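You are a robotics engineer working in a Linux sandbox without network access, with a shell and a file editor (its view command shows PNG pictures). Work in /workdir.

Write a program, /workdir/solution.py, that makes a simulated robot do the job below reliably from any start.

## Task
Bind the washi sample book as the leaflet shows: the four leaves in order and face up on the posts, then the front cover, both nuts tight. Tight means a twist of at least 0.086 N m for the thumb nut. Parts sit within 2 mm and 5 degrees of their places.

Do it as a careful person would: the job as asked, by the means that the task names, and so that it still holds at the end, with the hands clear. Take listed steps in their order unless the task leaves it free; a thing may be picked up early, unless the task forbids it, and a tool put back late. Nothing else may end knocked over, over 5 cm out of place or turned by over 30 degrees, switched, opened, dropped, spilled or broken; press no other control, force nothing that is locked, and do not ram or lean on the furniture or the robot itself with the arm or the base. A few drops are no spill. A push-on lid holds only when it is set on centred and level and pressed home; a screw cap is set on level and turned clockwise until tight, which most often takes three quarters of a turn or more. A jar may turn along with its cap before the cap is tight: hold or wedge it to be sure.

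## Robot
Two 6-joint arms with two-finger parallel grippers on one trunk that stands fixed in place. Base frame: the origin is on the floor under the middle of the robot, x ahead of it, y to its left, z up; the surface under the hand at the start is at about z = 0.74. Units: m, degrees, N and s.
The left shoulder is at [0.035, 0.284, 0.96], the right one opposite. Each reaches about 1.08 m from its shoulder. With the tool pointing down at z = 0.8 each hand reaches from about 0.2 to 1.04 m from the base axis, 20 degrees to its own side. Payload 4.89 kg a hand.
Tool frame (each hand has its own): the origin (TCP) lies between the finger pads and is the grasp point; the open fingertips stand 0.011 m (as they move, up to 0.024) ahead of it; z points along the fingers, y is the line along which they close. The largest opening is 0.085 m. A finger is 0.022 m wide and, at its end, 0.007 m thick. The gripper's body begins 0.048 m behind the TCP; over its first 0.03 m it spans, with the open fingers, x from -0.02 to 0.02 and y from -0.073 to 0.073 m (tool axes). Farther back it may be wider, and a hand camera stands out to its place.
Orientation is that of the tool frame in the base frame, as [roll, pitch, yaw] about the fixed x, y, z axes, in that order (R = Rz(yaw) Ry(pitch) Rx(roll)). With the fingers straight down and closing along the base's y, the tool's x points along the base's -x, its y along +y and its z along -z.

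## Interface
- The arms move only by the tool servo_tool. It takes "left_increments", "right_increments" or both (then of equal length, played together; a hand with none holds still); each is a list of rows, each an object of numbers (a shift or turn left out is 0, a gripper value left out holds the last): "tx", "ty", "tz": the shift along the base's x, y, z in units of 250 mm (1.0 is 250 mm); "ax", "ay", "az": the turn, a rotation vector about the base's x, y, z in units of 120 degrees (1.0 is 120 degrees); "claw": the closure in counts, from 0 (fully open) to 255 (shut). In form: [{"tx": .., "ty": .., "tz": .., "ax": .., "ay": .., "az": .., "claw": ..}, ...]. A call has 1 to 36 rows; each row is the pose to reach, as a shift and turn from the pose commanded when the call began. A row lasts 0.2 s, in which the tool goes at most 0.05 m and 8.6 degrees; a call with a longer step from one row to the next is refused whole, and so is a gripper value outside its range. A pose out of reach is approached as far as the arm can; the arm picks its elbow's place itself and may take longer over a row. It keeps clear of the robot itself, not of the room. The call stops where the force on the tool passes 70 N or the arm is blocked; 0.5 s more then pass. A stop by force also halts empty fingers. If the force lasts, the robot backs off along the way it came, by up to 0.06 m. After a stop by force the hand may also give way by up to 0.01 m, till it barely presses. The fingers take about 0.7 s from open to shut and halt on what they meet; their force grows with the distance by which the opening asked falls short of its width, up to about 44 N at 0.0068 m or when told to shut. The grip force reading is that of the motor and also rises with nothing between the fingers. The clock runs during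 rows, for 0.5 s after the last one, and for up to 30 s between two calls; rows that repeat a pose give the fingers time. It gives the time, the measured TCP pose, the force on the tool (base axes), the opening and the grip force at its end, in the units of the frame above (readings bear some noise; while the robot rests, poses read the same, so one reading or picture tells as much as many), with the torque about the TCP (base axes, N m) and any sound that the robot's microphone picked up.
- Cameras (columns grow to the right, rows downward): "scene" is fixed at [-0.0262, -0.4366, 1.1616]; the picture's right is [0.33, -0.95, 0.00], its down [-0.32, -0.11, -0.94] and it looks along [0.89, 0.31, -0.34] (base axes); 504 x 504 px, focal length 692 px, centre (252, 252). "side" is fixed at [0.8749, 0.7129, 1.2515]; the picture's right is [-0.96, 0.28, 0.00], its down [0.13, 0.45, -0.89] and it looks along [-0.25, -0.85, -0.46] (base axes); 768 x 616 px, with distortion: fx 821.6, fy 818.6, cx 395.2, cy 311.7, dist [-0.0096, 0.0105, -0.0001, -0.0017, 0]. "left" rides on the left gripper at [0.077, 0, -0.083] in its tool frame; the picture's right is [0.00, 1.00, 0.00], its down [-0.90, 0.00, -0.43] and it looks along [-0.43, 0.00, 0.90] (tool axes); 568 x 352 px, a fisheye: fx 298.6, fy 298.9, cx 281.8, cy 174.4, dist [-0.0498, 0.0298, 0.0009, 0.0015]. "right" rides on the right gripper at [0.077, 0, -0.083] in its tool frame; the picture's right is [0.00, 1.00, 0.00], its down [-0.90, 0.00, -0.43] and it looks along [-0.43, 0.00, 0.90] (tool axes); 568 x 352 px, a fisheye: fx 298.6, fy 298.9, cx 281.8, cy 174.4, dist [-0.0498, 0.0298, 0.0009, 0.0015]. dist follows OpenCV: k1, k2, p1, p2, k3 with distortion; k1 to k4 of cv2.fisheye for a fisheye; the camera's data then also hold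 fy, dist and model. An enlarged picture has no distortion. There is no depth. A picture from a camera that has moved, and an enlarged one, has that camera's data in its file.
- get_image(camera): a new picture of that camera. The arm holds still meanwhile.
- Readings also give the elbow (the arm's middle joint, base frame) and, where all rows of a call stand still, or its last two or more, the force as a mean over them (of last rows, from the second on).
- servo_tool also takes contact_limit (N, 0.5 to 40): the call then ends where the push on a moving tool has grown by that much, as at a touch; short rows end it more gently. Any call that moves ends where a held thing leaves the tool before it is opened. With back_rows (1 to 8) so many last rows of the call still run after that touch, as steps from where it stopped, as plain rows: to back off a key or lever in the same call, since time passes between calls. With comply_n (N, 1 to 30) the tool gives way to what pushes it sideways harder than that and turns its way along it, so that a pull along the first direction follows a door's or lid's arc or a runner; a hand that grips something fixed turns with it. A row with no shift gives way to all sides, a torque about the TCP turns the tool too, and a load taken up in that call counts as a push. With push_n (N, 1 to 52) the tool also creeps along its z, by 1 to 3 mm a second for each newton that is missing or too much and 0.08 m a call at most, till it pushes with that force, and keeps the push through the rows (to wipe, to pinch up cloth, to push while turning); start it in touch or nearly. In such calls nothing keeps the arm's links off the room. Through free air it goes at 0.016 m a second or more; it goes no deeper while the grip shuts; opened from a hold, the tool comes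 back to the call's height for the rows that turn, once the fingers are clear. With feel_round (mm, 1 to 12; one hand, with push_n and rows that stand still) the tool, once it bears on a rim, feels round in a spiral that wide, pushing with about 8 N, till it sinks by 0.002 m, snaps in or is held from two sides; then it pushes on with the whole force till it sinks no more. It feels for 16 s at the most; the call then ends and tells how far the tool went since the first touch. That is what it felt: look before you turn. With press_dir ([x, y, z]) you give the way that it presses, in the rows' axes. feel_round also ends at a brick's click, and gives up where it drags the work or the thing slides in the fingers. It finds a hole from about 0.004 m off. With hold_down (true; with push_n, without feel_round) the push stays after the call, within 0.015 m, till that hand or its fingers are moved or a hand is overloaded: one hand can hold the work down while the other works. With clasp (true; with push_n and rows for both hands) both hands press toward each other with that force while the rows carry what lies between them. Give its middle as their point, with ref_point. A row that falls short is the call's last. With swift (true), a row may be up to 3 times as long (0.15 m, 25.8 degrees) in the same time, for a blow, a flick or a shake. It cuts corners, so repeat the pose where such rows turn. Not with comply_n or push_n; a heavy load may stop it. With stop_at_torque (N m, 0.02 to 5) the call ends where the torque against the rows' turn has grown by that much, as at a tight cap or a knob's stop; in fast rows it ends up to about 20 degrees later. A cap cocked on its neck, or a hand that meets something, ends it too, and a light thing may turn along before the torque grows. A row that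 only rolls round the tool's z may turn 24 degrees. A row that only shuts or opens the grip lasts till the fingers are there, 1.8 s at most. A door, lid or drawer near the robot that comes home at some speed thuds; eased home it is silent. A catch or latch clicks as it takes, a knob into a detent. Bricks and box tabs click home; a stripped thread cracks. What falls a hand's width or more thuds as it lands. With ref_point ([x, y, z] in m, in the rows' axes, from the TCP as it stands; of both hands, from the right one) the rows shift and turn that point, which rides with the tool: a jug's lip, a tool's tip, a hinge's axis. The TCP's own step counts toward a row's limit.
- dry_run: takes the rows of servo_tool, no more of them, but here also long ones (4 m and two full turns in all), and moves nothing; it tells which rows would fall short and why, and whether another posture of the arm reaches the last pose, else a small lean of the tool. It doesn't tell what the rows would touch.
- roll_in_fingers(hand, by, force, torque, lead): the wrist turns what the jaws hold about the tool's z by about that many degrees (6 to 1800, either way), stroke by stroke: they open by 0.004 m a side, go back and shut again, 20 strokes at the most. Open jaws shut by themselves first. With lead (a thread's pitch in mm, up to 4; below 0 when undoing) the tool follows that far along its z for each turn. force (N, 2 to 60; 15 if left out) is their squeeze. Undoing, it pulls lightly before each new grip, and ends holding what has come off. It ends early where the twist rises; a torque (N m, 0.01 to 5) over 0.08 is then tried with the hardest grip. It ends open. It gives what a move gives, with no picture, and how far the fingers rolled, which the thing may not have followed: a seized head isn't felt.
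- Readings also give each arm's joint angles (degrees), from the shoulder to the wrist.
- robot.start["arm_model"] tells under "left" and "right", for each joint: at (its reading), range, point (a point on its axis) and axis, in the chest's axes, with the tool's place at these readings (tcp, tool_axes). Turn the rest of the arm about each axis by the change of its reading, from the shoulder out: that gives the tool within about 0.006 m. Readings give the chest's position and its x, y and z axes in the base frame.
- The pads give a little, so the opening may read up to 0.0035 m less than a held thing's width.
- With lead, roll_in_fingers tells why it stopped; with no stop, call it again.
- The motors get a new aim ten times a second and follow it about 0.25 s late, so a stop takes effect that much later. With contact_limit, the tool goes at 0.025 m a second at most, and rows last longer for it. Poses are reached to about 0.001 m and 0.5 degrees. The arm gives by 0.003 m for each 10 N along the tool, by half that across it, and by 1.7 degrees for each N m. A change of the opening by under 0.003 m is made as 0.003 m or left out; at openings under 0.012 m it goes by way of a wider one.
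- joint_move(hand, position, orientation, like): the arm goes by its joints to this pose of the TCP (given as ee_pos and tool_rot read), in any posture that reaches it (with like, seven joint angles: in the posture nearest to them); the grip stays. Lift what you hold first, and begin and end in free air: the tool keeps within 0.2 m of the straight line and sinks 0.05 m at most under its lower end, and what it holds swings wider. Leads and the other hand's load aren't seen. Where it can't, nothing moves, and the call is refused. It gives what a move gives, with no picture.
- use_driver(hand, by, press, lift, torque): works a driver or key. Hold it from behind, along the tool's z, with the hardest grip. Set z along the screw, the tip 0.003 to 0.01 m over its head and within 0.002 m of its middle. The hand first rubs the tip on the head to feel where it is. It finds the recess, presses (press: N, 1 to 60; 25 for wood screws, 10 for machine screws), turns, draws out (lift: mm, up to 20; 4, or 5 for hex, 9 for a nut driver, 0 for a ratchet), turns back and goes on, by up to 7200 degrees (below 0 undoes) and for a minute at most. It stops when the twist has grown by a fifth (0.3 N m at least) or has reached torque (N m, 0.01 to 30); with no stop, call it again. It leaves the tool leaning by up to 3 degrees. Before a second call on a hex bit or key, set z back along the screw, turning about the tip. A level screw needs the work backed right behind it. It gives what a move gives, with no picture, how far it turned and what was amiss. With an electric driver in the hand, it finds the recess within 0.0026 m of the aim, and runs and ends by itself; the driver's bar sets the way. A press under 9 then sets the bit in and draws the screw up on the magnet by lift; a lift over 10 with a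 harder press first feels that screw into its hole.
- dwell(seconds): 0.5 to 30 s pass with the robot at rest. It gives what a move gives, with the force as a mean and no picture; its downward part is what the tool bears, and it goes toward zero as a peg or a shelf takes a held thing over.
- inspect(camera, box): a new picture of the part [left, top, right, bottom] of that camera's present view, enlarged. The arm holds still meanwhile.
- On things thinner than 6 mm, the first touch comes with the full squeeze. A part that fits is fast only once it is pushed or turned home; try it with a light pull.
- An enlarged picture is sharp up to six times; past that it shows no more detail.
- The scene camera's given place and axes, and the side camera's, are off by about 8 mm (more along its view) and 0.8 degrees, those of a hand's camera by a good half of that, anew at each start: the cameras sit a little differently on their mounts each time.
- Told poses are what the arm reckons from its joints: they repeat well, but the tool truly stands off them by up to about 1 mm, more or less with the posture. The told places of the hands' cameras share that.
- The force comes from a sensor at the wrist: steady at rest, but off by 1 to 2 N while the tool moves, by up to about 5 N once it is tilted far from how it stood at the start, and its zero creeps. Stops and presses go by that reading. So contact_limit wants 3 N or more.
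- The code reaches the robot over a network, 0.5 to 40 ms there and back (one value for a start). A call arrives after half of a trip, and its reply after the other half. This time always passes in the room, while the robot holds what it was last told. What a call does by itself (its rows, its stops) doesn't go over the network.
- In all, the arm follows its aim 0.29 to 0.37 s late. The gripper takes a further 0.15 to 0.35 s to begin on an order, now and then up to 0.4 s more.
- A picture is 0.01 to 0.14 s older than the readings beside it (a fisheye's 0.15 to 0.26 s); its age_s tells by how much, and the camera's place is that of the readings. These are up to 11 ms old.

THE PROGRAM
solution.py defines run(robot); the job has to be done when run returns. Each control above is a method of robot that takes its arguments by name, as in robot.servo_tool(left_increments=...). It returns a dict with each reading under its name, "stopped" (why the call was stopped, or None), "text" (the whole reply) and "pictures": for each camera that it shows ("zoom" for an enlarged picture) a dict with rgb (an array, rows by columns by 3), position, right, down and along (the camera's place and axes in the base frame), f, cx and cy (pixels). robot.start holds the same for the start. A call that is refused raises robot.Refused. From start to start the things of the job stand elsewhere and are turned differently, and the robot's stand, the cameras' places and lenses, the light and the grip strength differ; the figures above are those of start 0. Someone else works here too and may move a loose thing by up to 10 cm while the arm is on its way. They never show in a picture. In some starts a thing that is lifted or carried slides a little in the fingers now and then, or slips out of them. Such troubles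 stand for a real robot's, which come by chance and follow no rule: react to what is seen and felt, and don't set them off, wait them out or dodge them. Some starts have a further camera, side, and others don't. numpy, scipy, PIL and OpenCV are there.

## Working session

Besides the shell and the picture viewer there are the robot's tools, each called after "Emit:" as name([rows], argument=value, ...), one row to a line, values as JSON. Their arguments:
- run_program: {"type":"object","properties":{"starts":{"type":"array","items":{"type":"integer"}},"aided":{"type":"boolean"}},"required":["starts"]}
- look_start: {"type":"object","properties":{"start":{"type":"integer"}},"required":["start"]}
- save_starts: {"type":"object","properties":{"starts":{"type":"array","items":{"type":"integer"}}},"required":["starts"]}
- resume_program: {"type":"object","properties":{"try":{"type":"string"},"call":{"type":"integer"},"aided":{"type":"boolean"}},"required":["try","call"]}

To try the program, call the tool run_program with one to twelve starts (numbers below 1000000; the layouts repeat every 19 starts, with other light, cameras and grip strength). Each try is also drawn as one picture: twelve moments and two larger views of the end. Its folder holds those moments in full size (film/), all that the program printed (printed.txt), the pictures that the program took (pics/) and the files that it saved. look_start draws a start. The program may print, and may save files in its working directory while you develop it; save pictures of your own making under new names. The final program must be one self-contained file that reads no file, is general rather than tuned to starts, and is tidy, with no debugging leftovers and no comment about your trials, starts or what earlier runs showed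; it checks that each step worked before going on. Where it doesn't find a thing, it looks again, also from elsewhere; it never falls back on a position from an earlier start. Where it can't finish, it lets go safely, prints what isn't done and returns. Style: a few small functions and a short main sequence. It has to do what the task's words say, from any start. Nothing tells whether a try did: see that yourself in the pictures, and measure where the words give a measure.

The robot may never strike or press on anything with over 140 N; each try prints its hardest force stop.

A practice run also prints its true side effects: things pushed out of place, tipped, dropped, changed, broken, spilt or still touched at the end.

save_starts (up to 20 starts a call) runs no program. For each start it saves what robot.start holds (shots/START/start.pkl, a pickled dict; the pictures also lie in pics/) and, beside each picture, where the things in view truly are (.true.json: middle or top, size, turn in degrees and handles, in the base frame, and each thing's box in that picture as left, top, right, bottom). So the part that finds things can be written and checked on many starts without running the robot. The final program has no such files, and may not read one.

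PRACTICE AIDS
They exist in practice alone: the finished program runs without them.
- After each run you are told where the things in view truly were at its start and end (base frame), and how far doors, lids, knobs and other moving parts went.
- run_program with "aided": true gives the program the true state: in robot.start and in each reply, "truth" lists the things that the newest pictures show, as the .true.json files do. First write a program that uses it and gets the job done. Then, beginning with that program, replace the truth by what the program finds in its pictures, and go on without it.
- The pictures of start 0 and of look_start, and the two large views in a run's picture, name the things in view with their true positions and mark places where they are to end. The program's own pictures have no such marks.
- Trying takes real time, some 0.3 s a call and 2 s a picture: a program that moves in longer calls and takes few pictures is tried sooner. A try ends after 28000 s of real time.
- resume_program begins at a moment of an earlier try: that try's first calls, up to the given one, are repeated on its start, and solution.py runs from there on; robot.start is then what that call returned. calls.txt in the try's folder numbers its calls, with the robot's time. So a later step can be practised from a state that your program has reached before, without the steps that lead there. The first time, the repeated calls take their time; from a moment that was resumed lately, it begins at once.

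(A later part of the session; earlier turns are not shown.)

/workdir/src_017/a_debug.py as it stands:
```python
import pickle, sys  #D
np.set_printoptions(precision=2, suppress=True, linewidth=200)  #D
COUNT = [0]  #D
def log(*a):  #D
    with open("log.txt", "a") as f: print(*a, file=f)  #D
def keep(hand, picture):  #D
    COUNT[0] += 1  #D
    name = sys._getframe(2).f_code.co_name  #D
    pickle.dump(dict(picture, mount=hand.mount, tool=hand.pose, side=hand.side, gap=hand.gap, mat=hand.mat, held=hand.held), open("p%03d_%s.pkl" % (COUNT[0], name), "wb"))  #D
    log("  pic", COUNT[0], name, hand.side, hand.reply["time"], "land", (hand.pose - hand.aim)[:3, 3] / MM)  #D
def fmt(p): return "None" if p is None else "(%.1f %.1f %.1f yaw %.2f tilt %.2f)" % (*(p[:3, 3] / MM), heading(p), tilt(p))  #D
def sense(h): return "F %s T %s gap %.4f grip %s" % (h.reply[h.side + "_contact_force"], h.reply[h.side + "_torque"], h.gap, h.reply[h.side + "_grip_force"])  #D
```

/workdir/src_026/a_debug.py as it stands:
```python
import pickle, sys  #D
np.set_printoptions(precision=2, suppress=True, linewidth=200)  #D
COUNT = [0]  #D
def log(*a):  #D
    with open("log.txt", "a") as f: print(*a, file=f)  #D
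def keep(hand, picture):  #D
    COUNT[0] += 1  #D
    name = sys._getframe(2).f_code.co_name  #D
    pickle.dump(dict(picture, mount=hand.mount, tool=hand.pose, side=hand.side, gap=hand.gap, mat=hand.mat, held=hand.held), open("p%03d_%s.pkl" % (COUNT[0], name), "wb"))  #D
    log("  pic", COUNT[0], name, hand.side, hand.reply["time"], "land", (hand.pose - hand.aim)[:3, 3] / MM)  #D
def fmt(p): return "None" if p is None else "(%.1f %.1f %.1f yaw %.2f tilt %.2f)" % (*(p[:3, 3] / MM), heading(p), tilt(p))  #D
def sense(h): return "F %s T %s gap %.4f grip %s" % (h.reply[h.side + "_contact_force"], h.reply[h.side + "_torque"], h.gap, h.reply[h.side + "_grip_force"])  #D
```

Emit:
run_program(starts=[20,21,22,23,24,25,26,27])

```text
start 20: the program ran to its end; ended at 686 s after 344 calls; force stops 0; side effects: none; picture: runs/030_start20/film.png
truly, at the start (base frame, m): back cover middle [0.682, 0.044, 0.758], turned -109.0 degrees; blue sample leaf middle [0.857, 0.178, 0.763], turned -133.0 degrees; green sample leaf middle [0.612, -0.186, 0.763], turned -138.0 degrees; yellow sample leaf middle [0.92, 0.114, 0.763], turned -137.0 degrees; pink sample leaf middle [0.793, 0.241, 0.763], turned -132.0 degrees; front cover middle [0.552, -0.125, 0.763], turned -133.0 degrees; thumb nut middle [0.502, -0.029, 0.753], turned -131.0 degrees; thumb nut middle [0.459, -0.086, 0.753], turned -31.0 degrees; sample book leaflet middle [0.832, -0.239, 0.873], turned -135.0 degrees; short leaf rest middle [0.583, -0.157, 0.755], turned -135.0 degrees; black work mat middle [0.679, 0.051, 0.744], turned -135.0 degrees; long leaf rest middle [0.86, 0.175, 0.755], turned -135.0 degrees
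truly, at the end (base frame, m): back cover middle [0.7, 0.035, 0.758], turned -116.0 degrees; blue sample leaf middle [0.7, 0.036, 0.752], turned -117.0 degrees; green sample leaf middle [0.7, 0.036, 0.754], turned -117.0 degrees; yellow sample leaf middle [0.699, 0.035, 0.756], turned -116.0 degrees; pink sample leaf middle [0.699, 0.035, 0.758], turned -117.0 degrees; front cover middle [0.702, 0.034, 0.76], turned -116.0 degrees; thumb nut middle [0.737, 0.067, 0.767], turned -127.0 degrees; thumb nut middle [0.698, -0.014, 0.767], turned -23.0 degrees; short leaf rest middle [0.584, -0.158, 0.755], turned -135.0 degrees
The book is bound and both nuts are tight.

start 21: the program ran to its end; ended at 681 s after 332 calls; force stops 0; side effects: none; picture: runs/030_start21/film.png
truly, at the start (base frame, m): back cover middle [0.646, 0.006, 0.758], turned -7.0 degrees; blue sample leaf middle [0.814, 0.126, 0.763], turned -133.0 degrees; green sample leaf middle [0.57, -0.238, 0.763], turned -138.0 degrees; yellow sample leaf middle [0.878, 0.063, 0.763], turned -137.0 degrees; pink sample leaf middle [0.75, 0.19, 0.763], turned -132.0 degrees; front cover middle [0.509, -0.177, 0.763], turned -133.0 degrees; thumb nut middle [0.478, -0.065, 0.753], turned 26.0 degrees; thumb nut middle [0.448, -0.105, 0.753], turned 162.0 degrees; sample book leaflet middle [0.841, -0.241, 0.873], turned -138.0 degrees; long leaf rest middle [0.817, 0.124, 0.755], turned -135.0 degrees; black work mat middle [0.636, 0.0, 0.744], turned -135.0 degrees; short leaf rest middle [0.541, -0.209, 0.755], turned -135.0 degrees; till plug middle [0.841, -0.743, 0.926], turned 45.0 degrees
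truly, at the end (base frame, m): back cover middle [0.657, 0.004, 0.758], turned -5.0 degrees; blue sample leaf middle [0.658, 0.004, 0.752], turned -5.0 degrees; green sample leaf middle [0.658, 0.004, 0.754], turned -5.0 degrees; yellow sample leaf middle [0.657, 0.004, 0.756], turned -5.0 degrees; pink sample leaf middle [0.657, 0.004, 0.758], turned -5.0 degrees; front cover middle [0.657, 0.008, 0.76], turned -5.0 degrees; thumb nut middle [0.614, 0.028, 0.767], turned -36.0 degrees; thumb nut middle [0.704, 0.02, 0.767], turned 104.0 degrees; short leaf rest middle [0.541, -0.209, 0.755], turned -135.0 degrees
The book is bound and both nuts are tight.

start 22: the program ran to its end; ended at 729 s after 348 calls; force stops 0; side effects: none; picture: runs/030_start22/film.png
truly, at the start (base frame, m): back cover middle [0.763, -0.043, 0.758], turned 167.0 degrees; blue sample leaf middle [0.884, 0.056, 0.763], turned -133.0 degrees; green sample leaf middle [0.641, -0.308, 0.763], turned -138.0 degrees; yellow sample leaf middle [0.948, -0.008, 0.763], turned -137.0 degrees; pink sample leaf middle [0.821, 0.119, 0.763], turned -132.0 degrees; front cover middle [0.58, -0.247, 0.763], turned -133.0 degrees; thumb nut middle [0.526, -0.17, 0.753], turned -83.0 degrees; thumb nut middle [0.499, -0.221, 0.753], turned 133.0 degrees; short leaf rest middle [0.612, -0.279, 0.755], turned -135.0 degrees; sample book leaflet middle [0.916, -0.318, 0.873], turned -139.0 degrees; black work mat middle [0.707, -0.071, 0.744], turned -135.0 degrees
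truly, at the end (base frame, m): back cover middle [0.773, -0.04, 0.758], turned 170.0 degrees; blue sample leaf middle [0.774, -0.041, 0.752], turned 170.0 degrees; green sample leaf middle [0.774, -0.04, 0.754], turned 170.0 degrees; yellow sample leaf middle [0.774, -0.041, 0.756], turned 170.0 degrees; pink sample leaf middle [0.773, -0.04, 0.758], turned 171.0 degrees; front cover middle [0.773, -0.044, 0.76], turned 170.0 degrees; thumb nut middle [0.814, -0.068, 0.767], turned 161.0 degrees; thumb nut middle [0.725, -0.052, 0.767], turned 20.0 degrees; short leaf rest middle [0.612, -0.279, 0.755], turned -135.0 degrees
The book is bound and both nuts are tight.

start 23: the program ran to its end; ended at 773 s after 378 calls; force stops 0; side effects: none; picture: runs/030_start23/film.png
truly, at the start (base frame, m): back cover middle [0.738, 0.021, 0.758], turned -4.0 degrees; blue sample leaf middle [0.889, 0.151, 0.763], turned -133.0 degrees; green sample leaf middle [0.646, -0.214, 0.763], turned -138.0 degrees; yellow sample leaf middle [0.953, 0.088, 0.763], turned -137.0 degrees; pink sample leaf middle [0.825, 0.214, 0.763], turned -132.0 degrees; front cover middle [0.585, -0.153, 0.763], turned -133.0 degrees; thumb nut middle [0.559, -0.032, 0.753], turned 105.0 degrees; thumb nut middle [0.507, -0.104, 0.753], turned -135.0 degrees; short leaf rest middle [0.617, -0.185, 0.755], turned -135.0 degrees; sample book leaflet middle [0.948, -0.227, 0.873], turned -138.0 degrees; black work mat middle [0.712, 0.024, 0.744], turned -135.0 degrees
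truly, at the end (base frame, m): back cover middle [0.746, 0.014, 0.758], turned -1.0 degrees; blue sample leaf middle [0.746, 0.015, 0.752], turned -1.0 degrees; green sample leaf middle [0.745, 0.014, 0.754], turned -2.0 degrees; yellow sample leaf middle [0.745, 0.014, 0.756], turned -1.0 degrees; pink sample leaf middle [0.746, 0.014, 0.758], turned -1.0 degrees; front cover middle [0.745, 0.017, 0.76], turned -1.0 degrees; thumb nut middle [0.791, 0.033, 0.767], turned -135.0 degrees; thumb nut middle [0.701, 0.035, 0.767], turned -8.0 degrees; short leaf rest middle [0.617, -0.185, 0.755], turned -135.0 degrees
The book is bound and both nuts are tight.

start 24: the program ran to its end; ended at 730 s after 375 calls; force stops 0; side effects: none; picture: runs/030_start24/film.png
truly, at the start (base frame, m): back cover middle [0.683, 0.024, 0.758], turned -135.0 degrees; blue sample leaf middle [0.849, 0.162, 0.763], turned -133.0 degrees; green sample leaf middle [0.605, -0.202, 0.763], turned -138.0 degrees; yellow sample leaf middle [0.913, 0.098, 0.763], turned -137.0 degrees; pink sample leaf middle [0.785, 0.225, 0.763], turned -132.0 degrees; front cover middle [0.544, -0.142, 0.763], turned -133.0 degrees; thumb nut middle [0.513, -0.02, 0.753], turned 43.0 degrees; thumb nut middle [0.467, -0.092, 0.753], turned -135.0 degrees; sample book leaflet middle [0.85, -0.244, 0.873], turned -136.0 degrees; short leaf rest middle [0.576, -0.173, 0.755], turned -135.0 degrees; black work mat middle [0.672, 0.035, 0.744], turned -135.0 degrees; long leaf rest middle [0.852, 0.159, 0.755], turned -135.0 degrees
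truly, at the end (base frame, m): back cover middle [0.696, 0.038, 0.758], turned -137.0 degrees; blue sample leaf middle [0.696, 0.037, 0.752], turned -136.0 degrees; green sample leaf middle [0.695, 0.037, 0.754], turned -136.0 degrees; yellow sample leaf middle [0.695, 0.038, 0.756], turned -137.0 degrees; pink sample leaf middle [0.696, 0.038, 0.758], turned -137.0 degrees; front cover middle [0.698, 0.035, 0.76], turned -136.0 degrees; thumb nut middle [0.742, 0.054, 0.767], turned 27.0 degrees; thumb nut middle [0.677, -0.008, 0.767], turned -28.0 degrees; short leaf rest middle [0.577, -0.173, 0.755], turned -135.0 degrees
The book is bound and both nuts are tight.

start 25: the program ran to its end; ended at 698 s after 350 calls; force stops 0; side effects: none; picture: runs/030_start25/film.png
truly, at the start (base frame, m): back cover middle [0.661, -0.075, 0.758], turned -154.0 degrees; blue sample leaf middle [0.814, 0.056, 0.763], turned -133.0 degrees; green sample leaf middle [0.57, -0.308, 0.763], turned -138.0 degrees; yellow sample leaf middle [0.878, -0.008, 0.763], turned -137.0 degrees; pink sample leaf middle [0.75, 0.119, 0.763], turned -132.0 degrees; front cover middle [0.509, -0.247, 0.763], turned -133.0 degrees; thumb nut middle [0.46, -0.154, 0.753], turned -83.0 degrees; thumb nut middle [0.431, -0.198, 0.753], turned -135.0 degrees; short leaf rest middle [0.541, -0.279, 0.755], turned -135.0 degrees; sample book leaflet middle [0.836, -0.287, 0.873], turned -135.0 degrees; black work mat middle [0.636, -0.071, 0.744], turned -135.0 degrees; long leaf rest middle [0.817, 0.053, 0.755], turned -135.0 degrees
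truly, at the end (base frame, m): back cover middle [0.684, -0.077, 0.758], turned -147.0 degrees; blue sample leaf middle [0.684, -0.077, 0.752], turned -146.0 degrees; green sample leaf middle [0.685, -0.076, 0.754], turned -146.0 degrees; yellow sample leaf middle [0.684, -0.076, 0.756], turned -147.0 degrees; pink sample leaf middle [0.685, -0.076, 0.758], turned -147.0 degrees; front cover middle [0.687, -0.08, 0.76], turned -146.0 degrees; thumb nut middle [0.657, -0.118, 0.767], turned -156.0 degrees; thumb nut middle [0.733, -0.068, 0.767], turned 155.0 degrees; short leaf rest middle [0.542, -0.279, 0.755], turned -135.0 degrees
The book is bound and both nuts are tight.

start 26: the program ran to its end; ended at 728 s after 368 calls; force stops 0; side effects: none; picture: runs/030_start26/film.png
truly, at the start (base frame, m): back cover middle [0.711, 0.125, 0.758], turned 145.0 degrees; blue sample leaf middle [0.849, 0.232, 0.763], turned -133.0 degrees; green sample leaf middle [0.605, -0.132, 0.763], turned -138.0 degrees; yellow sample leaf middle [0.913, 0.169, 0.763], turned -137.0 degrees; pink sample leaf middle [0.786, 0.296, 0.763], turned -132.0 degrees; front cover middle [0.544, -0.071, 0.763], turned -133.0 degrees; thumb nut middle [0.513, 0.025, 0.753], turned -135.0 degrees; thumb nut middle [0.45, -0.028, 0.753], turned 45.0 degrees; short leaf rest middle [0.576, -0.103, 0.755], turned -135.0 degrees; black work mat middle [0.672, 0.106, 0.744], turned -135.0 degrees; sample book leaflet middle [0.829, -0.174, 0.873], turned -139.0 degrees; long leaf rest middle [0.852, 0.23, 0.755], turned -135.0 degrees
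truly, at the end (base frame, m): back cover middle [0.714, 0.125, 0.758], turned 147.0 degrees; blue sample leaf middle [0.714, 0.125, 0.752], turned 147.0 degrees; green sample leaf middle [0.714, 0.126, 0.754], turned 147.0 degrees; yellow sample leaf middle [0.714, 0.125, 0.756], turned 147.0 degrees; pink sample leaf middle [0.714, 0.125, 0.758], turned 146.0 degrees; front cover middle [0.712, 0.121, 0.76], turned 147.0 degrees; thumb nut middle [0.665, 0.133, 0.767], turned -51.0 degrees; thumb nut middle [0.741, 0.084, 0.767], turned 140.0 degrees; short leaf rest middle [0.577, -0.103, 0.755], turned -135.0 degrees
The book is bound and both nuts are tight.

start 27: the program ran to its end; ended at 683 s after 339 calls; force stops 0; side effects: none; picture: runs/030_start27/film.png
truly, at the start (base frame, m): back cover middle [0.672, 0.024, 0.758], turned -134.0 degrees; blue sample leaf middle [0.836, 0.165, 0.763], turned -132.0 degrees; green sample leaf middle [0.598, -0.203, 0.763], turned -137.0 degrees; yellow sample leaf middle [0.9, 0.102, 0.763], turned -136.0 degrees; pink sample leaf middle [0.771, 0.227, 0.763], turned -131.0 degrees; front cover middle [0.536, -0.144, 0.763], turned -132.0 degrees; thumb nut middle [0.484, -0.041, 0.753], turned 134.0 degrees; thumb nut middle [0.461, -0.076, 0.753], turned 98.0 degrees; black work mat middle [0.66, 0.035, 0.744], turned -134.0 degrees; short leaf rest middle [0.569, -0.175, 0.755], turned -134.0 degrees; sample book leaflet middle [0.894, -0.165, 0.873], turned -133.0 degrees; long leaf rest middle [0.839, 0.162, 0.755], turned -134.0 degrees
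truly, at the end (base frame, m): back cover middle [0.674, 0.026, 0.758], turned -135.0 degrees; blue sample leaf middle [0.673, 0.025, 0.752], turned -134.0 degrees; green sample leaf middle [0.673, 0.025, 0.754], turned -134.0 degrees; yellow sample leaf middle [0.673, 0.025, 0.756], turned -134.0 degrees; pink sample leaf middle [0.673, 0.026, 0.758], turned -135.0 degrees; front cover middle [0.676, 0.023, 0.76], turned -135.0 degrees; thumb nut middle [0.72, 0.044, 0.767], turned 122.0 degrees; thumb nut middle [0.656, -0.02, 0.767], turned 28.0 degrees; short leaf rest middle [0.569, -0.175, 0.755], turned -134.0 degrees
The book is bound and both nuts are tight.
```

```bash
cd /workdir && ls && cat build.sh && cat st.sh sl.sh && wc -l src/* solution.py
```

```text
__pycache__
build.sh
cat.py
dev.py
dump.py
e1.py
e2.py
e3.py
e4.py
e5.py
e6.py
g0.py
g1.py
kin.py
lay.py
mont.py
pics
pv.py
runs
shots
sl.sh
slippy.py
solution.py
src
src_017
src_026
st.sh
start0
t1.py
t2.py
t3.py
t4.py
t5.py
t6.py
t7.py
t8.py
t9.py
v
x1.py
x2.py
xlib.py
xr.py
#!/bin/bash
cd /workdir; cat src/a_base.py src/a_debug.py src/b_parts.py src/b_view.py src/c_vision.py src/d_hand.py src/e_desk.py src/f_sheets.py $(ls src/g_*.py 2>/dev/null) ${1:-src/h_main.py} > solution.py; python3 -m py_compile solution.py && wc -l solution.py
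#!/bin/bash
# one-line-per-event summary
for d in "$@"; do echo "== $d"; python3 - $d <<'P'
import sys,re
L=open(f'/workdir/runs/{sys.argv[1]}/log.txt').read().split('\n')
o=[]
for l in L:
    if l.startswith('calib'): o.append('cal%s(%s)'%(l[6],l.split('[')[-1].split()[1] if l.split('[')[-1].split() else ''))
    elif l.startswith('plan'): w=l.split(); o.append('| %s %s%s/%s@%s'%(w[1],w[3][0],w[4],w[5],w[6]))
    elif l.startswith('held') and '->' in l:
        a,b=[[float(x) for x in re.findall(r'-?\d+\.\d+',p)] for p in l.split('->')]
        if abs(a[4]-b[4])>1.5 or max(abs(a[i]-b[i]) for i in range(3))>1.5: o.append('slide(%.0f,%.0f,%.0fdeg)'%(b[0]-a[0],b[2]-a[2],b[4]-a[4]))
    elif l.startswith('held'):
        a=[float(x) for x in re.findall(r'-?\d+\.\d+',l)]; o.append('h(%.1f,%.1f,%.1f,%.0f)'%(a[0],a[1],a[2],a[4]))
    elif l.startswith('lowered'): o.append('low'+l.split()[1])
    elif l.startswith('gripped nut') and abs(float(l.split()[2]))<=1.8: o.append('| nut')
    elif l.startswith('set sunk'): o.append('sunk'+l.split()[2])
    elif l.startswith('  turned'): w=l.split(); o.append('.' if w[2]=='False' and int(w[1])>290 else w[1]+w[2][0])
    elif l.startswith('nut over') and l.endswith('proofs 2'): o.append('seat'+l.split()[3])
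    elif 'held thing left' in l: o.append('SLIP@'+l.split()[2])
    elif 'SHORT' in l: o.append('SHORT@'+l.split()[2])
    elif 'STOP' in l and 'as much as was asked' not in l and 'torque grew' not in l: o.append('STOP@'+l.split()[2])
    elif l.startswith('TIP'): o.append('TIP'+l.split()[8][:2])
    elif l.startswith('RECOVER'): o.append('R')
    elif l.startswith('PUSH'): o.append('PUSH'+''.join(l.split()[1:]))
    elif l.startswith('gripped') and abs(float(l.split()[2]))>1.8: o.append('MISS')
    elif l.startswith('!'): o.append(l)
print(' '.join(o).replace('. .','..').replace('. .','..'))
P
done
#!/bin/bash
# short log
grep -v '^spot\|  posts\|  pressed\|  pic' runs/$1/log.txt | sed 's/stopped in row/row/; s/the force on the tool changed.*off \[/touch off [/; s/ tilt 0.00//g; s/ hand)//' | cut -c1-${2:-170}
    67 src/a_base.py
    12 src/a_debug.py
    90 src/b_parts.py
    37 src/b_view.py
   198 src/c_vision.py
   189 src/d_hand.py
   180 src/e_desk.py
   148 src/f_sheets.py
   210 src/g_nuts.py
    19 src/h_main.py
  1150 solution.py
  2300 total
```

```bash
cd /workdir && ./st.sh 030_start20 030_start21 030_start22 030_start23 030_start24 030_start25 030_start26 030_start27
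```

```text
== 030_start20
call(0.2) calr(0.14) low13.9 low12.8 low1.4 low11.0 low7.5 low7.8 | nut h(-0.3,-0.4,17.9,0) sunk1.56 ....... 48T 37T 7T seat0.55 R | nut h(0.2,-0.4,17.6,0) sunk1.81 ....... 59T 22T 21T seat0.07 R
== 030_start21
call(0.23) calr(0.09) low13.1 low12.5 low9.4 low8.2 low6.9 | nut h(-0.4,-0.1,17.6,0) sunk2.17 ....... 49T 37T 7T seat0.71 R | nut h(-0.1,-0.1,17.3,0) sunk1.67 ....... 66T 16T 15T seat0.67 R
== 030_start22
call(0.27) calr(0.17) low14.5 low11.5 SHORT@146.0 SHORT@148.2 low12.6 low8.3 low1.1 low7.3 | nut h(0.6,0.1,17.1,0) sunk1.93 ....... 38T 18T 6T seat0.45 R | nut h(0.6,0.1,17.2,0) sunk2.02 ....... 37T 17T 1T seat0.40 R
== 030_start23
call(0.22) calr(0.1) low12.5 SLIP@123.0 low10.5 R | green r180/18@-13 slide(-1,2,-0deg) low14.9 slide(-0,-1,-1deg) low1.4 low12.5 SLIP@237.3 R | pink l180/0@26 low4.0 low9.2 | nut h(0.2,-0.0,17.5,0) sunk1.52 ....... 52T 40T 10T seat0.57 R | nut h(-0.5,-0.0,17.4,0) sunk1.83 209T ...... 126T 18T 17T seat0.45 R
== 030_start24
call(0.15) calr(0.08) low-0.2 low13.8 low12.6 low0.4 low0.6 low10.9 low9.5 low7.6 | nut h(-0.2,0.2,17.5,1) sunk-0.93 h(-0.2,0.2,17.5,1) sunk1.40 ....... 41T 26T 7T seat0.58 R | nut h(0.7,0.1,17.6,0) sunk2.21 ....... 66T 14T 12T seat0.25 R
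== 030_start25
call(0.18) calr(0.25) low13.9 low11.2 low10.4 low7.8 low7.5 | nut h(0.4,-0.5,18.0,0) sunk2.22 ....... 50T 14T 2T seat0.39 R | nut h(0.4,-0.5,17.2,0) sunk1.98 ....... 62T 12T 10T seat0.32 R
== 030_start26
call(0.17) calr(0.11) SLIP@77.1 R | blue l0/0@-39 slide(-0,0,2deg) low13.4 slide(0,2,4deg) low13.2 low10.3 low7.7 | front l180/18@0 MISS PUSH[0.-30.0.]0.4 R | front l0/18@0 low7.5 | nut h(-0.0,0.1,18.0,0) sunk1.75 ....... 31T 12T 15T seat-0.31 R | nut h(0.8,0.1,17.7,1) sunk1.74 ....... 40T 21T 4T seat-0.43 R
== 030_start27
call(0.21) calr(0.27) low14.2 low11.5 low11.2 low9.3 low2.4 | nut h(-0.3,0.2,17.6,0) sunk2.35 ....... 37T 24T 5T seat0.32 R | nut h(0.6,-0.2,16.6,1) sunk2.11 ....... 37T 19T 1T seat0.58 R
```

```bash
cd /workdir && cat src/a_base.py src/a_debug.py src/b_parts.py src/b_view.py src/c_vision.py
```

```text
"""Binds the washi sample book: four leaves and the front cover onto the posts, then both thumb nuts tight.

All things are found and measured with the hands' cameras. Poses are 4 x 4 matrices in the base frame.
"""
import itertools

import cv2
import numpy as np
from scipy.spatial.transform import Rotation

MM = 0.001


def frame(at=(0, 0, 0), yaw=0.0, pitch=0.0, roll=0.0):
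    pose = np.eye(4)
    pose[:3, :3] = Rotation.from_euler("xyz", [roll, pitch, yaw], degrees=True).as_matrix()
    pose[:3, 3] = at
    return pose


def screw(six):
    """The pose made of a shift (m) and a rotation vector (rad)."""
    pose = np.eye(4)
    pose[:3, :3] = Rotation.from_rotvec(six[3:6]).as_matrix()
    pose[:3, 3] = six[:3]
    return pose


def inverse(pose):
    return np.linalg.inv(pose)


def apply(pose, points):
    return np.asarray(points, float) @ pose[:3, :3].T + pose[:3, 3]


def lifted(pose, height):
    return frame((0, 0, height)) @ pose


def heading(pose):
    return np.degrees(np.arctan2(pose[1, 0], pose[0, 0]))


def tilt(pose):
    return np.degrees(np.arccos(np.clip(abs(pose[2, 2]), 0, 1)))


def distance(pose, other):
    """How far apart two poses are, seen from above."""
    return np.linalg.norm(pose[:2, 3] - other[:2, 3])


def levelled(pose):
    return frame(pose[:3, 3], heading(pose))


def unit(vectors):
    return vectors / np.maximum(np.linalg.norm(vectors, axis=-1, keepdims=True), 1e-12)


def wrapped(degrees):
    return (degrees + 180) % 360 - 180


def grid(xs, ys):
    return np.array([(x, y, 0) for x in xs for y in ys]) * MM
import pickle, sys  #D
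np.set_printoptions(precision=2, suppress=True, linewidth=200)  #D
COUNT = [0]  #D
def log(*a):  #D
    with open("log.txt", "a") as f: print(*a, file=f)  #D
def keep(hand, picture):  #D
    COUNT[0] += 1  #D
    name = sys._getframe(2).f_code.co_name  #D
    pickle.dump(dict(picture, mount=hand.mount, tool=hand.pose, side=hand.side, gap=hand.gap, mat=hand.mat, held=hand.held), open("p%03d_%s.pkl" % (COUNT[0], name), "wb"))  #D
    log("  pic", COUNT[0], name, hand.side, hand.reply["time"], "land", (hand.pose - hand.aim)[:3, 3] / MM)  #D
def fmt(p): return "None" if p is None else "(%.1f %.1f %.1f yaw %.2f tilt %.2f)" % (*(p[:3, 3] / MM), heading(p), tilt(p))  #D
def sense(h): return "F %s T %s gap %.4f grip %s" % (h.reply[h.side + "_contact_force"], h.reply[h.side + "_torque"], h.gap, h.reply[h.side + "_grip_force"])  #D


# ---------------------------------------------------------------- the parts
# A part's frame lies in the middle of its top face. On a sheet, x runs along it and y to its spine.

HOLES = np.array([[-45, 16, 0], [45, 16, 0]]) * MM
POST_HEIGHT = 18 * MM
MAT_COLOUR = (50, 52, 56)


def edge(start, end):
    """Points along a straight edge (mm) that has the part on its left, with their outward normals."""
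    start, end = np.array(start, float), np.array(end, float)
    length = np.linalg.norm(end - start)
    way = (end - start) / length
    return [[*(start + s * way), way[1], -way[0]] for s in np.arange(2, length - 1.9, 2)]


def rim(centre, radius, count, outward=1):
    ways = [(np.cos(a), np.sin(a)) for a in np.linspace(0, 2 * np.pi, count, endpoint=False)]
    return [[centre[0] + radius * c, centre[1] + radius * s, outward * c, outward * s] for c, s in ways]


class Part:
    """Outline and colours of a part's top face; all arguments are in mm."""

    def __init__(self, name, thickness, width, sides, plain, paint, extent):
        self.name, self.thickness, self.width = name, thickness * MM, width * MM
        outline = np.array([point for side in sides for point in side])
        self.side = np.concatenate([[k] * len(side) for k, side in enumerate(sides)])
        self.points = np.c_[outline[:, :2] * MM, np.zeros(len(outline))]
        self.normals = np.c_[outline[:, 2:], np.zeros(len(outline))]
        self.plain = np.c_[np.array(plain) * MM, np.zeros(len(plain))]
        self.paint, self.extent = paint, np.array(extent) * MM
        self.round = len(sides) < 4

    def drawing(self, step):
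        """How the part looks on the mat from above, at one pixel a step."""
        counts = 2 * np.round(self.extent / step).astype(int) + 1
        x, y = np.meshgrid(*[(np.arange(4 * n) - 2 * n + 0.5) * step / 4 / MM for n in counts])
        fine = np.full((*x.shape, 3), MAT_COLOUR, np.float32)
        for shape, colour in self.paint:
            if len(shape) == 1:
                fine[np.hypot(x, y) < shape[0]] = colour
            else:
                fine[(x > shape[0]) & (x < shape[1]) & (y > shape[2]) & (y < shape[3])] = colour
        return cv2.resize(fine, tuple(counts.tolist()), interpolation=cv2.INTER_AREA)


def sheet(name, thickness, colour, patches=(), tab=None, fore=-25, holes=True):
    paint = [((-70, 70, fore, 25), colour), *patches]
    fore_edge = edge((-70, fore), (70, fore))
    if tab is not None:
        paint.append(((tab - 15, tab + 15, fore - 8, fore), colour))
        fore_edge = [point for point in fore_edge if abs(point[0] - tab) > 18]
        fore_edge += edge((tab - 14, fore - 8), (tab + 14, fore - 8))
    sides = [edge((70, 25), (-70, 25)), fore_edge, edge((70, fore), (70, 25)), edge((-70, 25), (-70, fore))]
    sides += [rim(hole / MM, 3.25, 12, -1) for hole in HOLES if holes]
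    plain = [(x, y) for x in (-62, -34, -20, -7, 7, 20, 34, 62) for y in (11, 16, 21)]
    part = Part(name, thickness, 25 - fore, sides, plain, paint, (80, 42))
    part.tab = tab
    return part


def leaf(name, tab, colour, swatches):
    patches = [((25.8 * k - 10, 25.8 * k + 10, -21.5, 5.5), c) for k, c in enumerate(swatches, -2)]
    return sheet(name + " leaf", 2, colour, patches, tab)


def nut_face(name, extent):
    return Part(name, 11, 18, [rim((0, 0), 9, 48), rim((0, 0), 2.8, 32, -1)], [p[:2] for p in rim((0, 0), 5.8, 12)],
                [((9,), (220, 175, 80)), ((2.8,), (25, 20, 10))], (extent, extent))


BROWN = (178, 143, 91)
BACK = sheet("back cover", 3, BROWN, fore=-33, holes=False)
BLUE = leaf("blue", 51.4, (118, 174, 225),
            [(87, 141, 207), (167, 204, 233), (80, 101, 158), (198, 221, 234), (144, 146, 203)])
GREEN = leaf("green", 17.1, (124, 195, 119),
             [(79, 141, 93), (170, 209, 120), (216, 211, 92), (95, 130, 105), (213, 119, 69)])
YELLOW = leaf("yellow", -17.1, (230, 205, 95),
              [(230, 118, 85), (236, 185, 113), (218, 92, 89), (235, 215, 135), (228, 107, 69)])
PINK = leaf("pink", -51.4, (230, 146, 177),
            [(227, 115, 153), (234, 176, 197), (215, 91, 135), (234, 198, 210), (209, 88, 133)])
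FRONT = sheet("front cover", 3, BROWN, [((-55, 55, -22, 4), (222, 219, 206)), ((-54, -37, -17, -1), (187, 91, 114)),
                                        ((39, 51, -15, -3), (202, 166, 54))])
LEAFLET_ORDER = [BLUE, GREEN, YELLOW, PINK, FRONT]
NUT = nut_face("thumb nut", 14)
BORE = nut_face("thumb nut's middle", 6)
KNURL = 8 * MM  # the height of a nut without the collar under it


class View:
    """A picture with the pose of its camera."""

    def __init__(self, picture, pose):
        self.picture, self.pose = picture, pose
        self.rgb = cv2.GaussianBlur(np.asarray(picture["rgb"], np.float32), (0, 0), 0.7)

    def project(self, points, camera=None):
        camera = self.pose if camera is None else camera
        local = (np.asarray(points, float) - camera[:3, 3]) @ camera[:3, :3]
        flat = local[..., :2] / np.maximum(local[..., 2:], 1e-4)
        picture = self.picture
        if picture.get("model") == "fisheye":
            radius = np.maximum(np.linalg.norm(flat, axis=-1, keepdims=True), 1e-9)
            angle = np.arctan(radius)
            flat = flat / radius * angle * np.polyval([*picture["dist"][3::-1], 1], angle ** 2)
        return flat * [picture["f"], picture.get("fy", picture["f"])] + [picture["cx"] - 0.5, picture["cy"] - 0.5]

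    def holds(self, pixels):
        height, width = self.rgb.shape[:2]
        return np.all((pixels >= 1) & (pixels <= [width - 2, height - 2]), axis=-1)

    def colours(self, pixels):
        grid = np.clip(pixels, -9, 9999).astype(np.float32).reshape(-1, pixels.shape[-2], 2)
        found = cv2.remap(self.rgb, grid, None, cv2.INTER_LINEAR, borderMode=cv2.BORDER_REPLICATE)
        return found.reshape(*pixels.shape[:-1], 3)

    def plan(self, plane, half, step):
        """The picture redrawn on a plane, with columns along its x and rows along its y."""
        size = 2 * round(half / step) + 1
        ticks = (np.arange(2 * size) - size + 0.5) * step / 2
        x, y = np.meshgrid(ticks, ticks)
        pixels = self.project(apply(plane, np.dstack([x, y, 0 * x])))
        fine = np.where(self.holds(pixels)[..., None], self.colours(pixels), np.float32(MAT_COLOUR))
        return cv2.resize(fine, (size, size), interpolation=cv2.INTER_AREA)


# ---------------------------------------------------------------- seeing parts in pictures

FREE, LEVEL = 0.05, 1e-6  # how far a fit may tilt a part (rad)


def solve(residuals, guess, spread, scale, rounds=4):
    """Robust least squares; spread tells how far each unknown may be expected to lie from zero."""
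    guess, stiffness = np.array(guess, float), 1 / np.square(spread)
    for _ in range(rounds):
        errors = residuals(guess)
        slopes = np.column_stack([(residuals(guess + nudge) - errors) / 1e-6 for nudge in 1e-6 * np.eye(len(guess))])
        weights = 1 / (scale + errors ** 2 / scale) ** 2
        guess -= np.linalg.solve(slopes.T @ (weights[:, None] * slopes) + np.diag(stiffness),
                                 slopes.T @ (weights * errors) + stiffness * guess)
    return guess


def likeness(colours, own):
    """1 for the colour own, also in some shade, and 0 for a clearly different one."""
    change = np.log(colours + 15) - np.log(own + 15)
    shade = change.mean(-1)
    return np.exp(-np.square(change - shade[..., None]).sum(-1) / 0.25 ** 2 - (shade / 0.55) ** 2)


def cluttered(view, points):
    """At which points a picture shows something else than the bare mat."""
    change = np.log(view.colours(view.project(points)) + 15) - np.log(np.add(MAT_COLOUR, 15))
    shade = change.mean(-1)
    return (np.linalg.norm(change - shade[..., None], axis=-1) > 0.25) & (shade > -0.4) | (shade > 0.9)


class Edges:
    """Where a picture shows a part's own colour to end, within reach of its outline at a pose."""

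    def __init__(self, view, part, pose, reach):
        pixels = view.project(apply(pose, part.points))
        along = unit(view.project(apply(pose, part.points + 1e-4 * np.cross(part.normals, [0, 0, 1]))) - pixels)
        across = along[:, ::-1] * [1, -1]
        gain = ((view.project(apply(pose, part.points + 1e-4 * part.normals)) - pixels) * across).sum(1) / 1e-4
        across *= np.sign(gain)[:, None]
        span = np.clip(reach * abs(gain), 2, 70)
        steps = np.arange(-np.ceil(span.max()) - 3, np.ceil(span.max()) + 3.1, 0.5)
        lines = pixels[:, None] + steps[:, None] * across[:, None]
        colours = sum(view.colours(lines + shift * along[:, None]) for shift in (-1.5, 0, 1.5)) / 3
        own = likeness(colours, np.median(view.colours(view.project(apply(pose, part.plain))), axis=0))
        rise = np.linalg.norm(colours[:, 8:-4] - colours[:, 4:-8], axis=-1)
        inside, outside, steps = own[:, :-12], own[:, 12:], steps[6:-6]
        peak = (rise >= np.roll(rise, 1, 1)) & (rise >= np.roll(rise, -1, 1)) & (abs(steps) < span[:, None])
        merit = peak * np.sqrt(rise) * (part.round or np.minimum(4 * inside, 1) * (inside > 1.3 * outside))
        rows, best = np.arange(len(pixels)), np.clip(merit.argmax(1), 1, len(steps) - 2)
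        before, top, after = (rise[rows, best + k] for k in (-1, 0, 1))
        offset = steps[best] + np.clip(0.25 * (after - before) / np.maximum(2 * top - before - after, 1e-6), -0.5, 0.5)
        found = (merit[rows, best] > 2) & view.holds(pixels)
        self.view, self.points, self.side = view, part.points[found], part.side[found]
        self.pixels, self.across = (pixels + offset[:, None] * across)[found], across[found]
        self.scale, self.gain = np.maximum(span[found] / 4, 0.7), abs(gain[found])

    def errors(self, pose, camera=None):
        return ((self.view.project(apply(pose, self.points), camera) - self.pixels) * self.across).sum(1)


def fit(view, part, pose, reach=4 * MM, rise=5 * MM, lean=FREE):
    """Moves a part's pose onto its edges. Also gives the share of each side of its outline that was seen."""
    change = np.zeros(6)
    for span in (reach, reach * 0.7, reach / 2, reach / 4, 0.7 * MM, 0.5 * MM):
        edges = Edges(view, part, pose @ screw(change), max(span, 0.5 * MM))
        change = solve(lambda x: edges.errors(pose @ screw(x)), change, [0.02, 0.02, rise, lean, lean, 0.2], edges.scale)
    pose = pose @ screw(change)
    close = abs(edges.errors(pose)) < np.maximum(0.3 * MM * edges.gain, 0.8)
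    return pose, np.bincount(edges.side[close], minlength=part.side.max() + 1) / np.bincount(part.side)


def features(rgb):
    red, green, blue = np.moveaxis(rgb, -1, 0)
    return np.dstack([(red + green + blue) / 3, red - green, (red + green) / 2 - blue]).astype(np.float32)


def match(plan, drawing):
    """Normalised correlation of a drawing with each place of a plan."""
    pattern = drawing - drawing.mean((0, 1))
    height, width = pattern.shape[:2]
    product = cv2.matchTemplate(plan, pattern / np.linalg.norm(pattern), cv2.TM_CCORR)
    variance = (cv2.blur(plan ** 2, (width, height)) - cv2.blur(plan, (width, height)) ** 2).sum(-1)
    variance = variance[height // 2:, width // 2:][:product.shape[0], :product.shape[1]]
    return product / np.sqrt((np.maximum(variance, 0) + 100) * height * width)


def search(view, part, plane, half, count=4):
    """The poses on a plane, up to half from its origin, where the picture is most like the part."""
    step = 1 * MM if part.round else 3 * MM
    drawing = features(part.drawing(step))
    plan = features(view.plan(plane, half + np.linalg.norm(part.extent), step))
    size = len(plan)
    peaks = []
    for angle in [0] if part.round else range(0, 360, 5):
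        turn = cv2.getRotationMatrix2D((size // 2, size // 2), angle, 1)
        scores = match(cv2.warpAffine(plan, turn, (size, size)), drawing)
        rows, columns = np.nonzero((scores > 0.5) & (scores == cv2.dilate(scores, np.ones((9, 9)))))
        for row, column in zip(rows, columns):
            at = (np.array([column - scores.shape[1] // 2, row - scores.shape[0] // 2, 0])) * step
            peaks.append((scores[row, column], plane @ frame(yaw=angle) @ frame(at)))
    poses = []
    for _, pose in sorted(peaks, key=lambda peak: -peak[0]):
        if len(poses) < count and all(np.linalg.norm(pose[:3, 3] - p[:3, 3]) > part.width / 2 for p in poses):
            poses.append(pose)
    return poses


def resemblance(view, part, pose):
    """The best correlation with the part's drawing close to a pose, either way round."""
    step = 1 * MM if part.round else 2 * MM
    drawing = features(part.drawing(step))
    plan = features(view.plan(pose, part.extent[0] + 4 * step, step))
    plan = plan[(len(plan) - len(drawing)) // 2 - 4:][:len(drawing) + 8]
    return max(match(plan, drawing).max(), match(plan[::-1, ::-1].copy(), drawing).max())


def recognised(view, part, pose):
    rivals = [resemblance(view, other, pose) - 0.03 for other in [BACK, *LEAFLET_ORDER] if other is not part]
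    return resemblance(view, part, pose) > max(0.62, *rivals)


def outlined(shares):
    """Whether enough of a part's outline was seen to trust its pose."""
    return np.sort(shares[:4])[-3:].min() > 0.5


def sharpest(view, points, normals, half):
    """The level shift of an outline that lays it on the picture's edges, and how clearly it beats other shifts."""
    def sharpness(shifts):
        inner, outer = (view.colours(view.project(points + side * 0.17 * MM * normals + shifts[:, None])) for side in (-1, 1))
        return np.sqrt(np.linalg.norm(outer - inner, axis=-1)).mean(1)

    best, margin = np.zeros(3), None
    for span, step in ((half, 0.2 * MM), (0.25 * MM, 0.05 * MM)):
        ticks = np.arange(-span, span + step / 2, step)
        shifts = best + [(x, y, 0) for x in ticks for y in ticks]
        scores = sharpness(shifts)
        best = shifts[scores.argmax()]
        margin = margin or scores.max() / np.median(scores)
    return best, margin


def find_post(view, tip, length, half=2.4 * MM):
    """Where the tip of a post is that is expected at tip and stands out by length, and how clearly it shows."""
    away = frame(tip, np.degrees(np.arctan2(*(tip - view.pose[:3, 3])[1::-1])))
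    outline = [(x, y, 0, nx, ny, 0) for x, y, nx, ny in rim((0, 0), 1.5, 24)]
    outline += [(x, y, -1.5, nx, ny, 0) for x, y, nx, ny in rim((0, 0), 2.5, 32) if nx > -0.01]
    outline += [(0, 2.5 * side, -z, 0, side, 0) for side in (-1, 1) for z in np.linspace(1.5, length / MM, 10)]
    outline = np.array(outline)
    shift, margin = sharpest(view, apply(away, outline[:, :3] * MM), outline[:, 3:] @ away[:3, :3].T, half)
    return tip + shift, margin


def fit_nut(view, guess):
    """The pose of a standing nut close to a guess, and the shares of its rim and bore that were seen."""
    shift, _ = sharpest(view, apply(guess, NUT.points), NUT.normals @ guess[:3, :3].T, 4 * MM)
    return fit(view, NUT, frame(shift) @ guess, reach=0.8 * MM)


def brassy(colours):
    red, green, blue = np.moveaxis(colours, -1, 0)
    return (blue < 0.45 * red) & (green > 0.55 * red) & (green < 0.85 * red)


def lying_nut(view, floor, half):
    """The pose of a nut that lies on its side, or None. From above, its knurling shows as fine parallel grooves."""
    step = 0.2 * MM
    plane = lifted(floor, 0.85 * NUT.width)
    plan = view.plan(plane, half, step)
    light = np.log(plan[..., 0] + 15)
    fine = light - cv2.medianBlur(light, 5)
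    slope = cv2.Sobel(fine, -1, 1, 0) + 1j * cv2.Sobel(fine, -1, 0, 1)
    grain = np.where(brassy(cv2.blur(plan, (5, 5))), -slope ** 2 / (abs(slope) ** 2 + 0.05 ** 2), 0)
    grain = cv2.GaussianBlur(np.dstack([grain.real, grain.imag]), (0, 0), 3 * MM / step) @ [1, 1j]
    log("  grooves %.2f" % abs(grain).max())  #D
    if abs(grain).max() < 0.22:
        return None
    _, patches = cv2.connectedComponents(np.uint8(abs(grain) > 0.55 * abs(grain).max()))
    rows, columns = np.nonzero(patches == patches.flat[abs(grain).argmax()])
    at = np.array([columns.mean() - len(plan) // 2, rows.mean() - len(plan) // 2, 0]) * step
    middle = plane @ frame(at, np.angle(grain[rows, columns].sum(), deg=True) / 2)
    collar = grid([-5, -5.5, -6, -6.5], range(-4, 5)) - [0, 0, 2 * MM]
    log("  collar", [brassy(view.colours(view.project(apply(pose, collar)))).mean() for pose in (middle, middle @ frame(yaw=180))])  #D
    middle = max(middle, middle @ frame(yaw=180), key=lambda pose: brassy(view.colours(view.project(apply(pose, collar)))).sum())
    return lifted(middle, -0.35 * NUT.width) @ frame((KNURL / 2, 0, 0), 0, 90)


def nuts_below(view, floor, half):
    """The nuts that a picture from straight above shows on a floor. A standing one may be upside down."""
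    nuts = [pose for pose in search(view, BORE, lifted(floor, NUT.thickness), half) if resemblance(view, BORE, pose) > 0.56]
    lying = lying_nut(view, floor, half)
    log("  below", [fmt(p) for p in nuts], fmt(lying))  #D
    if lying is not None and all(distance(lying, nut) > 0.8 * NUT.width for nut in nuts):
        nuts.append(lying)
    return nuts
```

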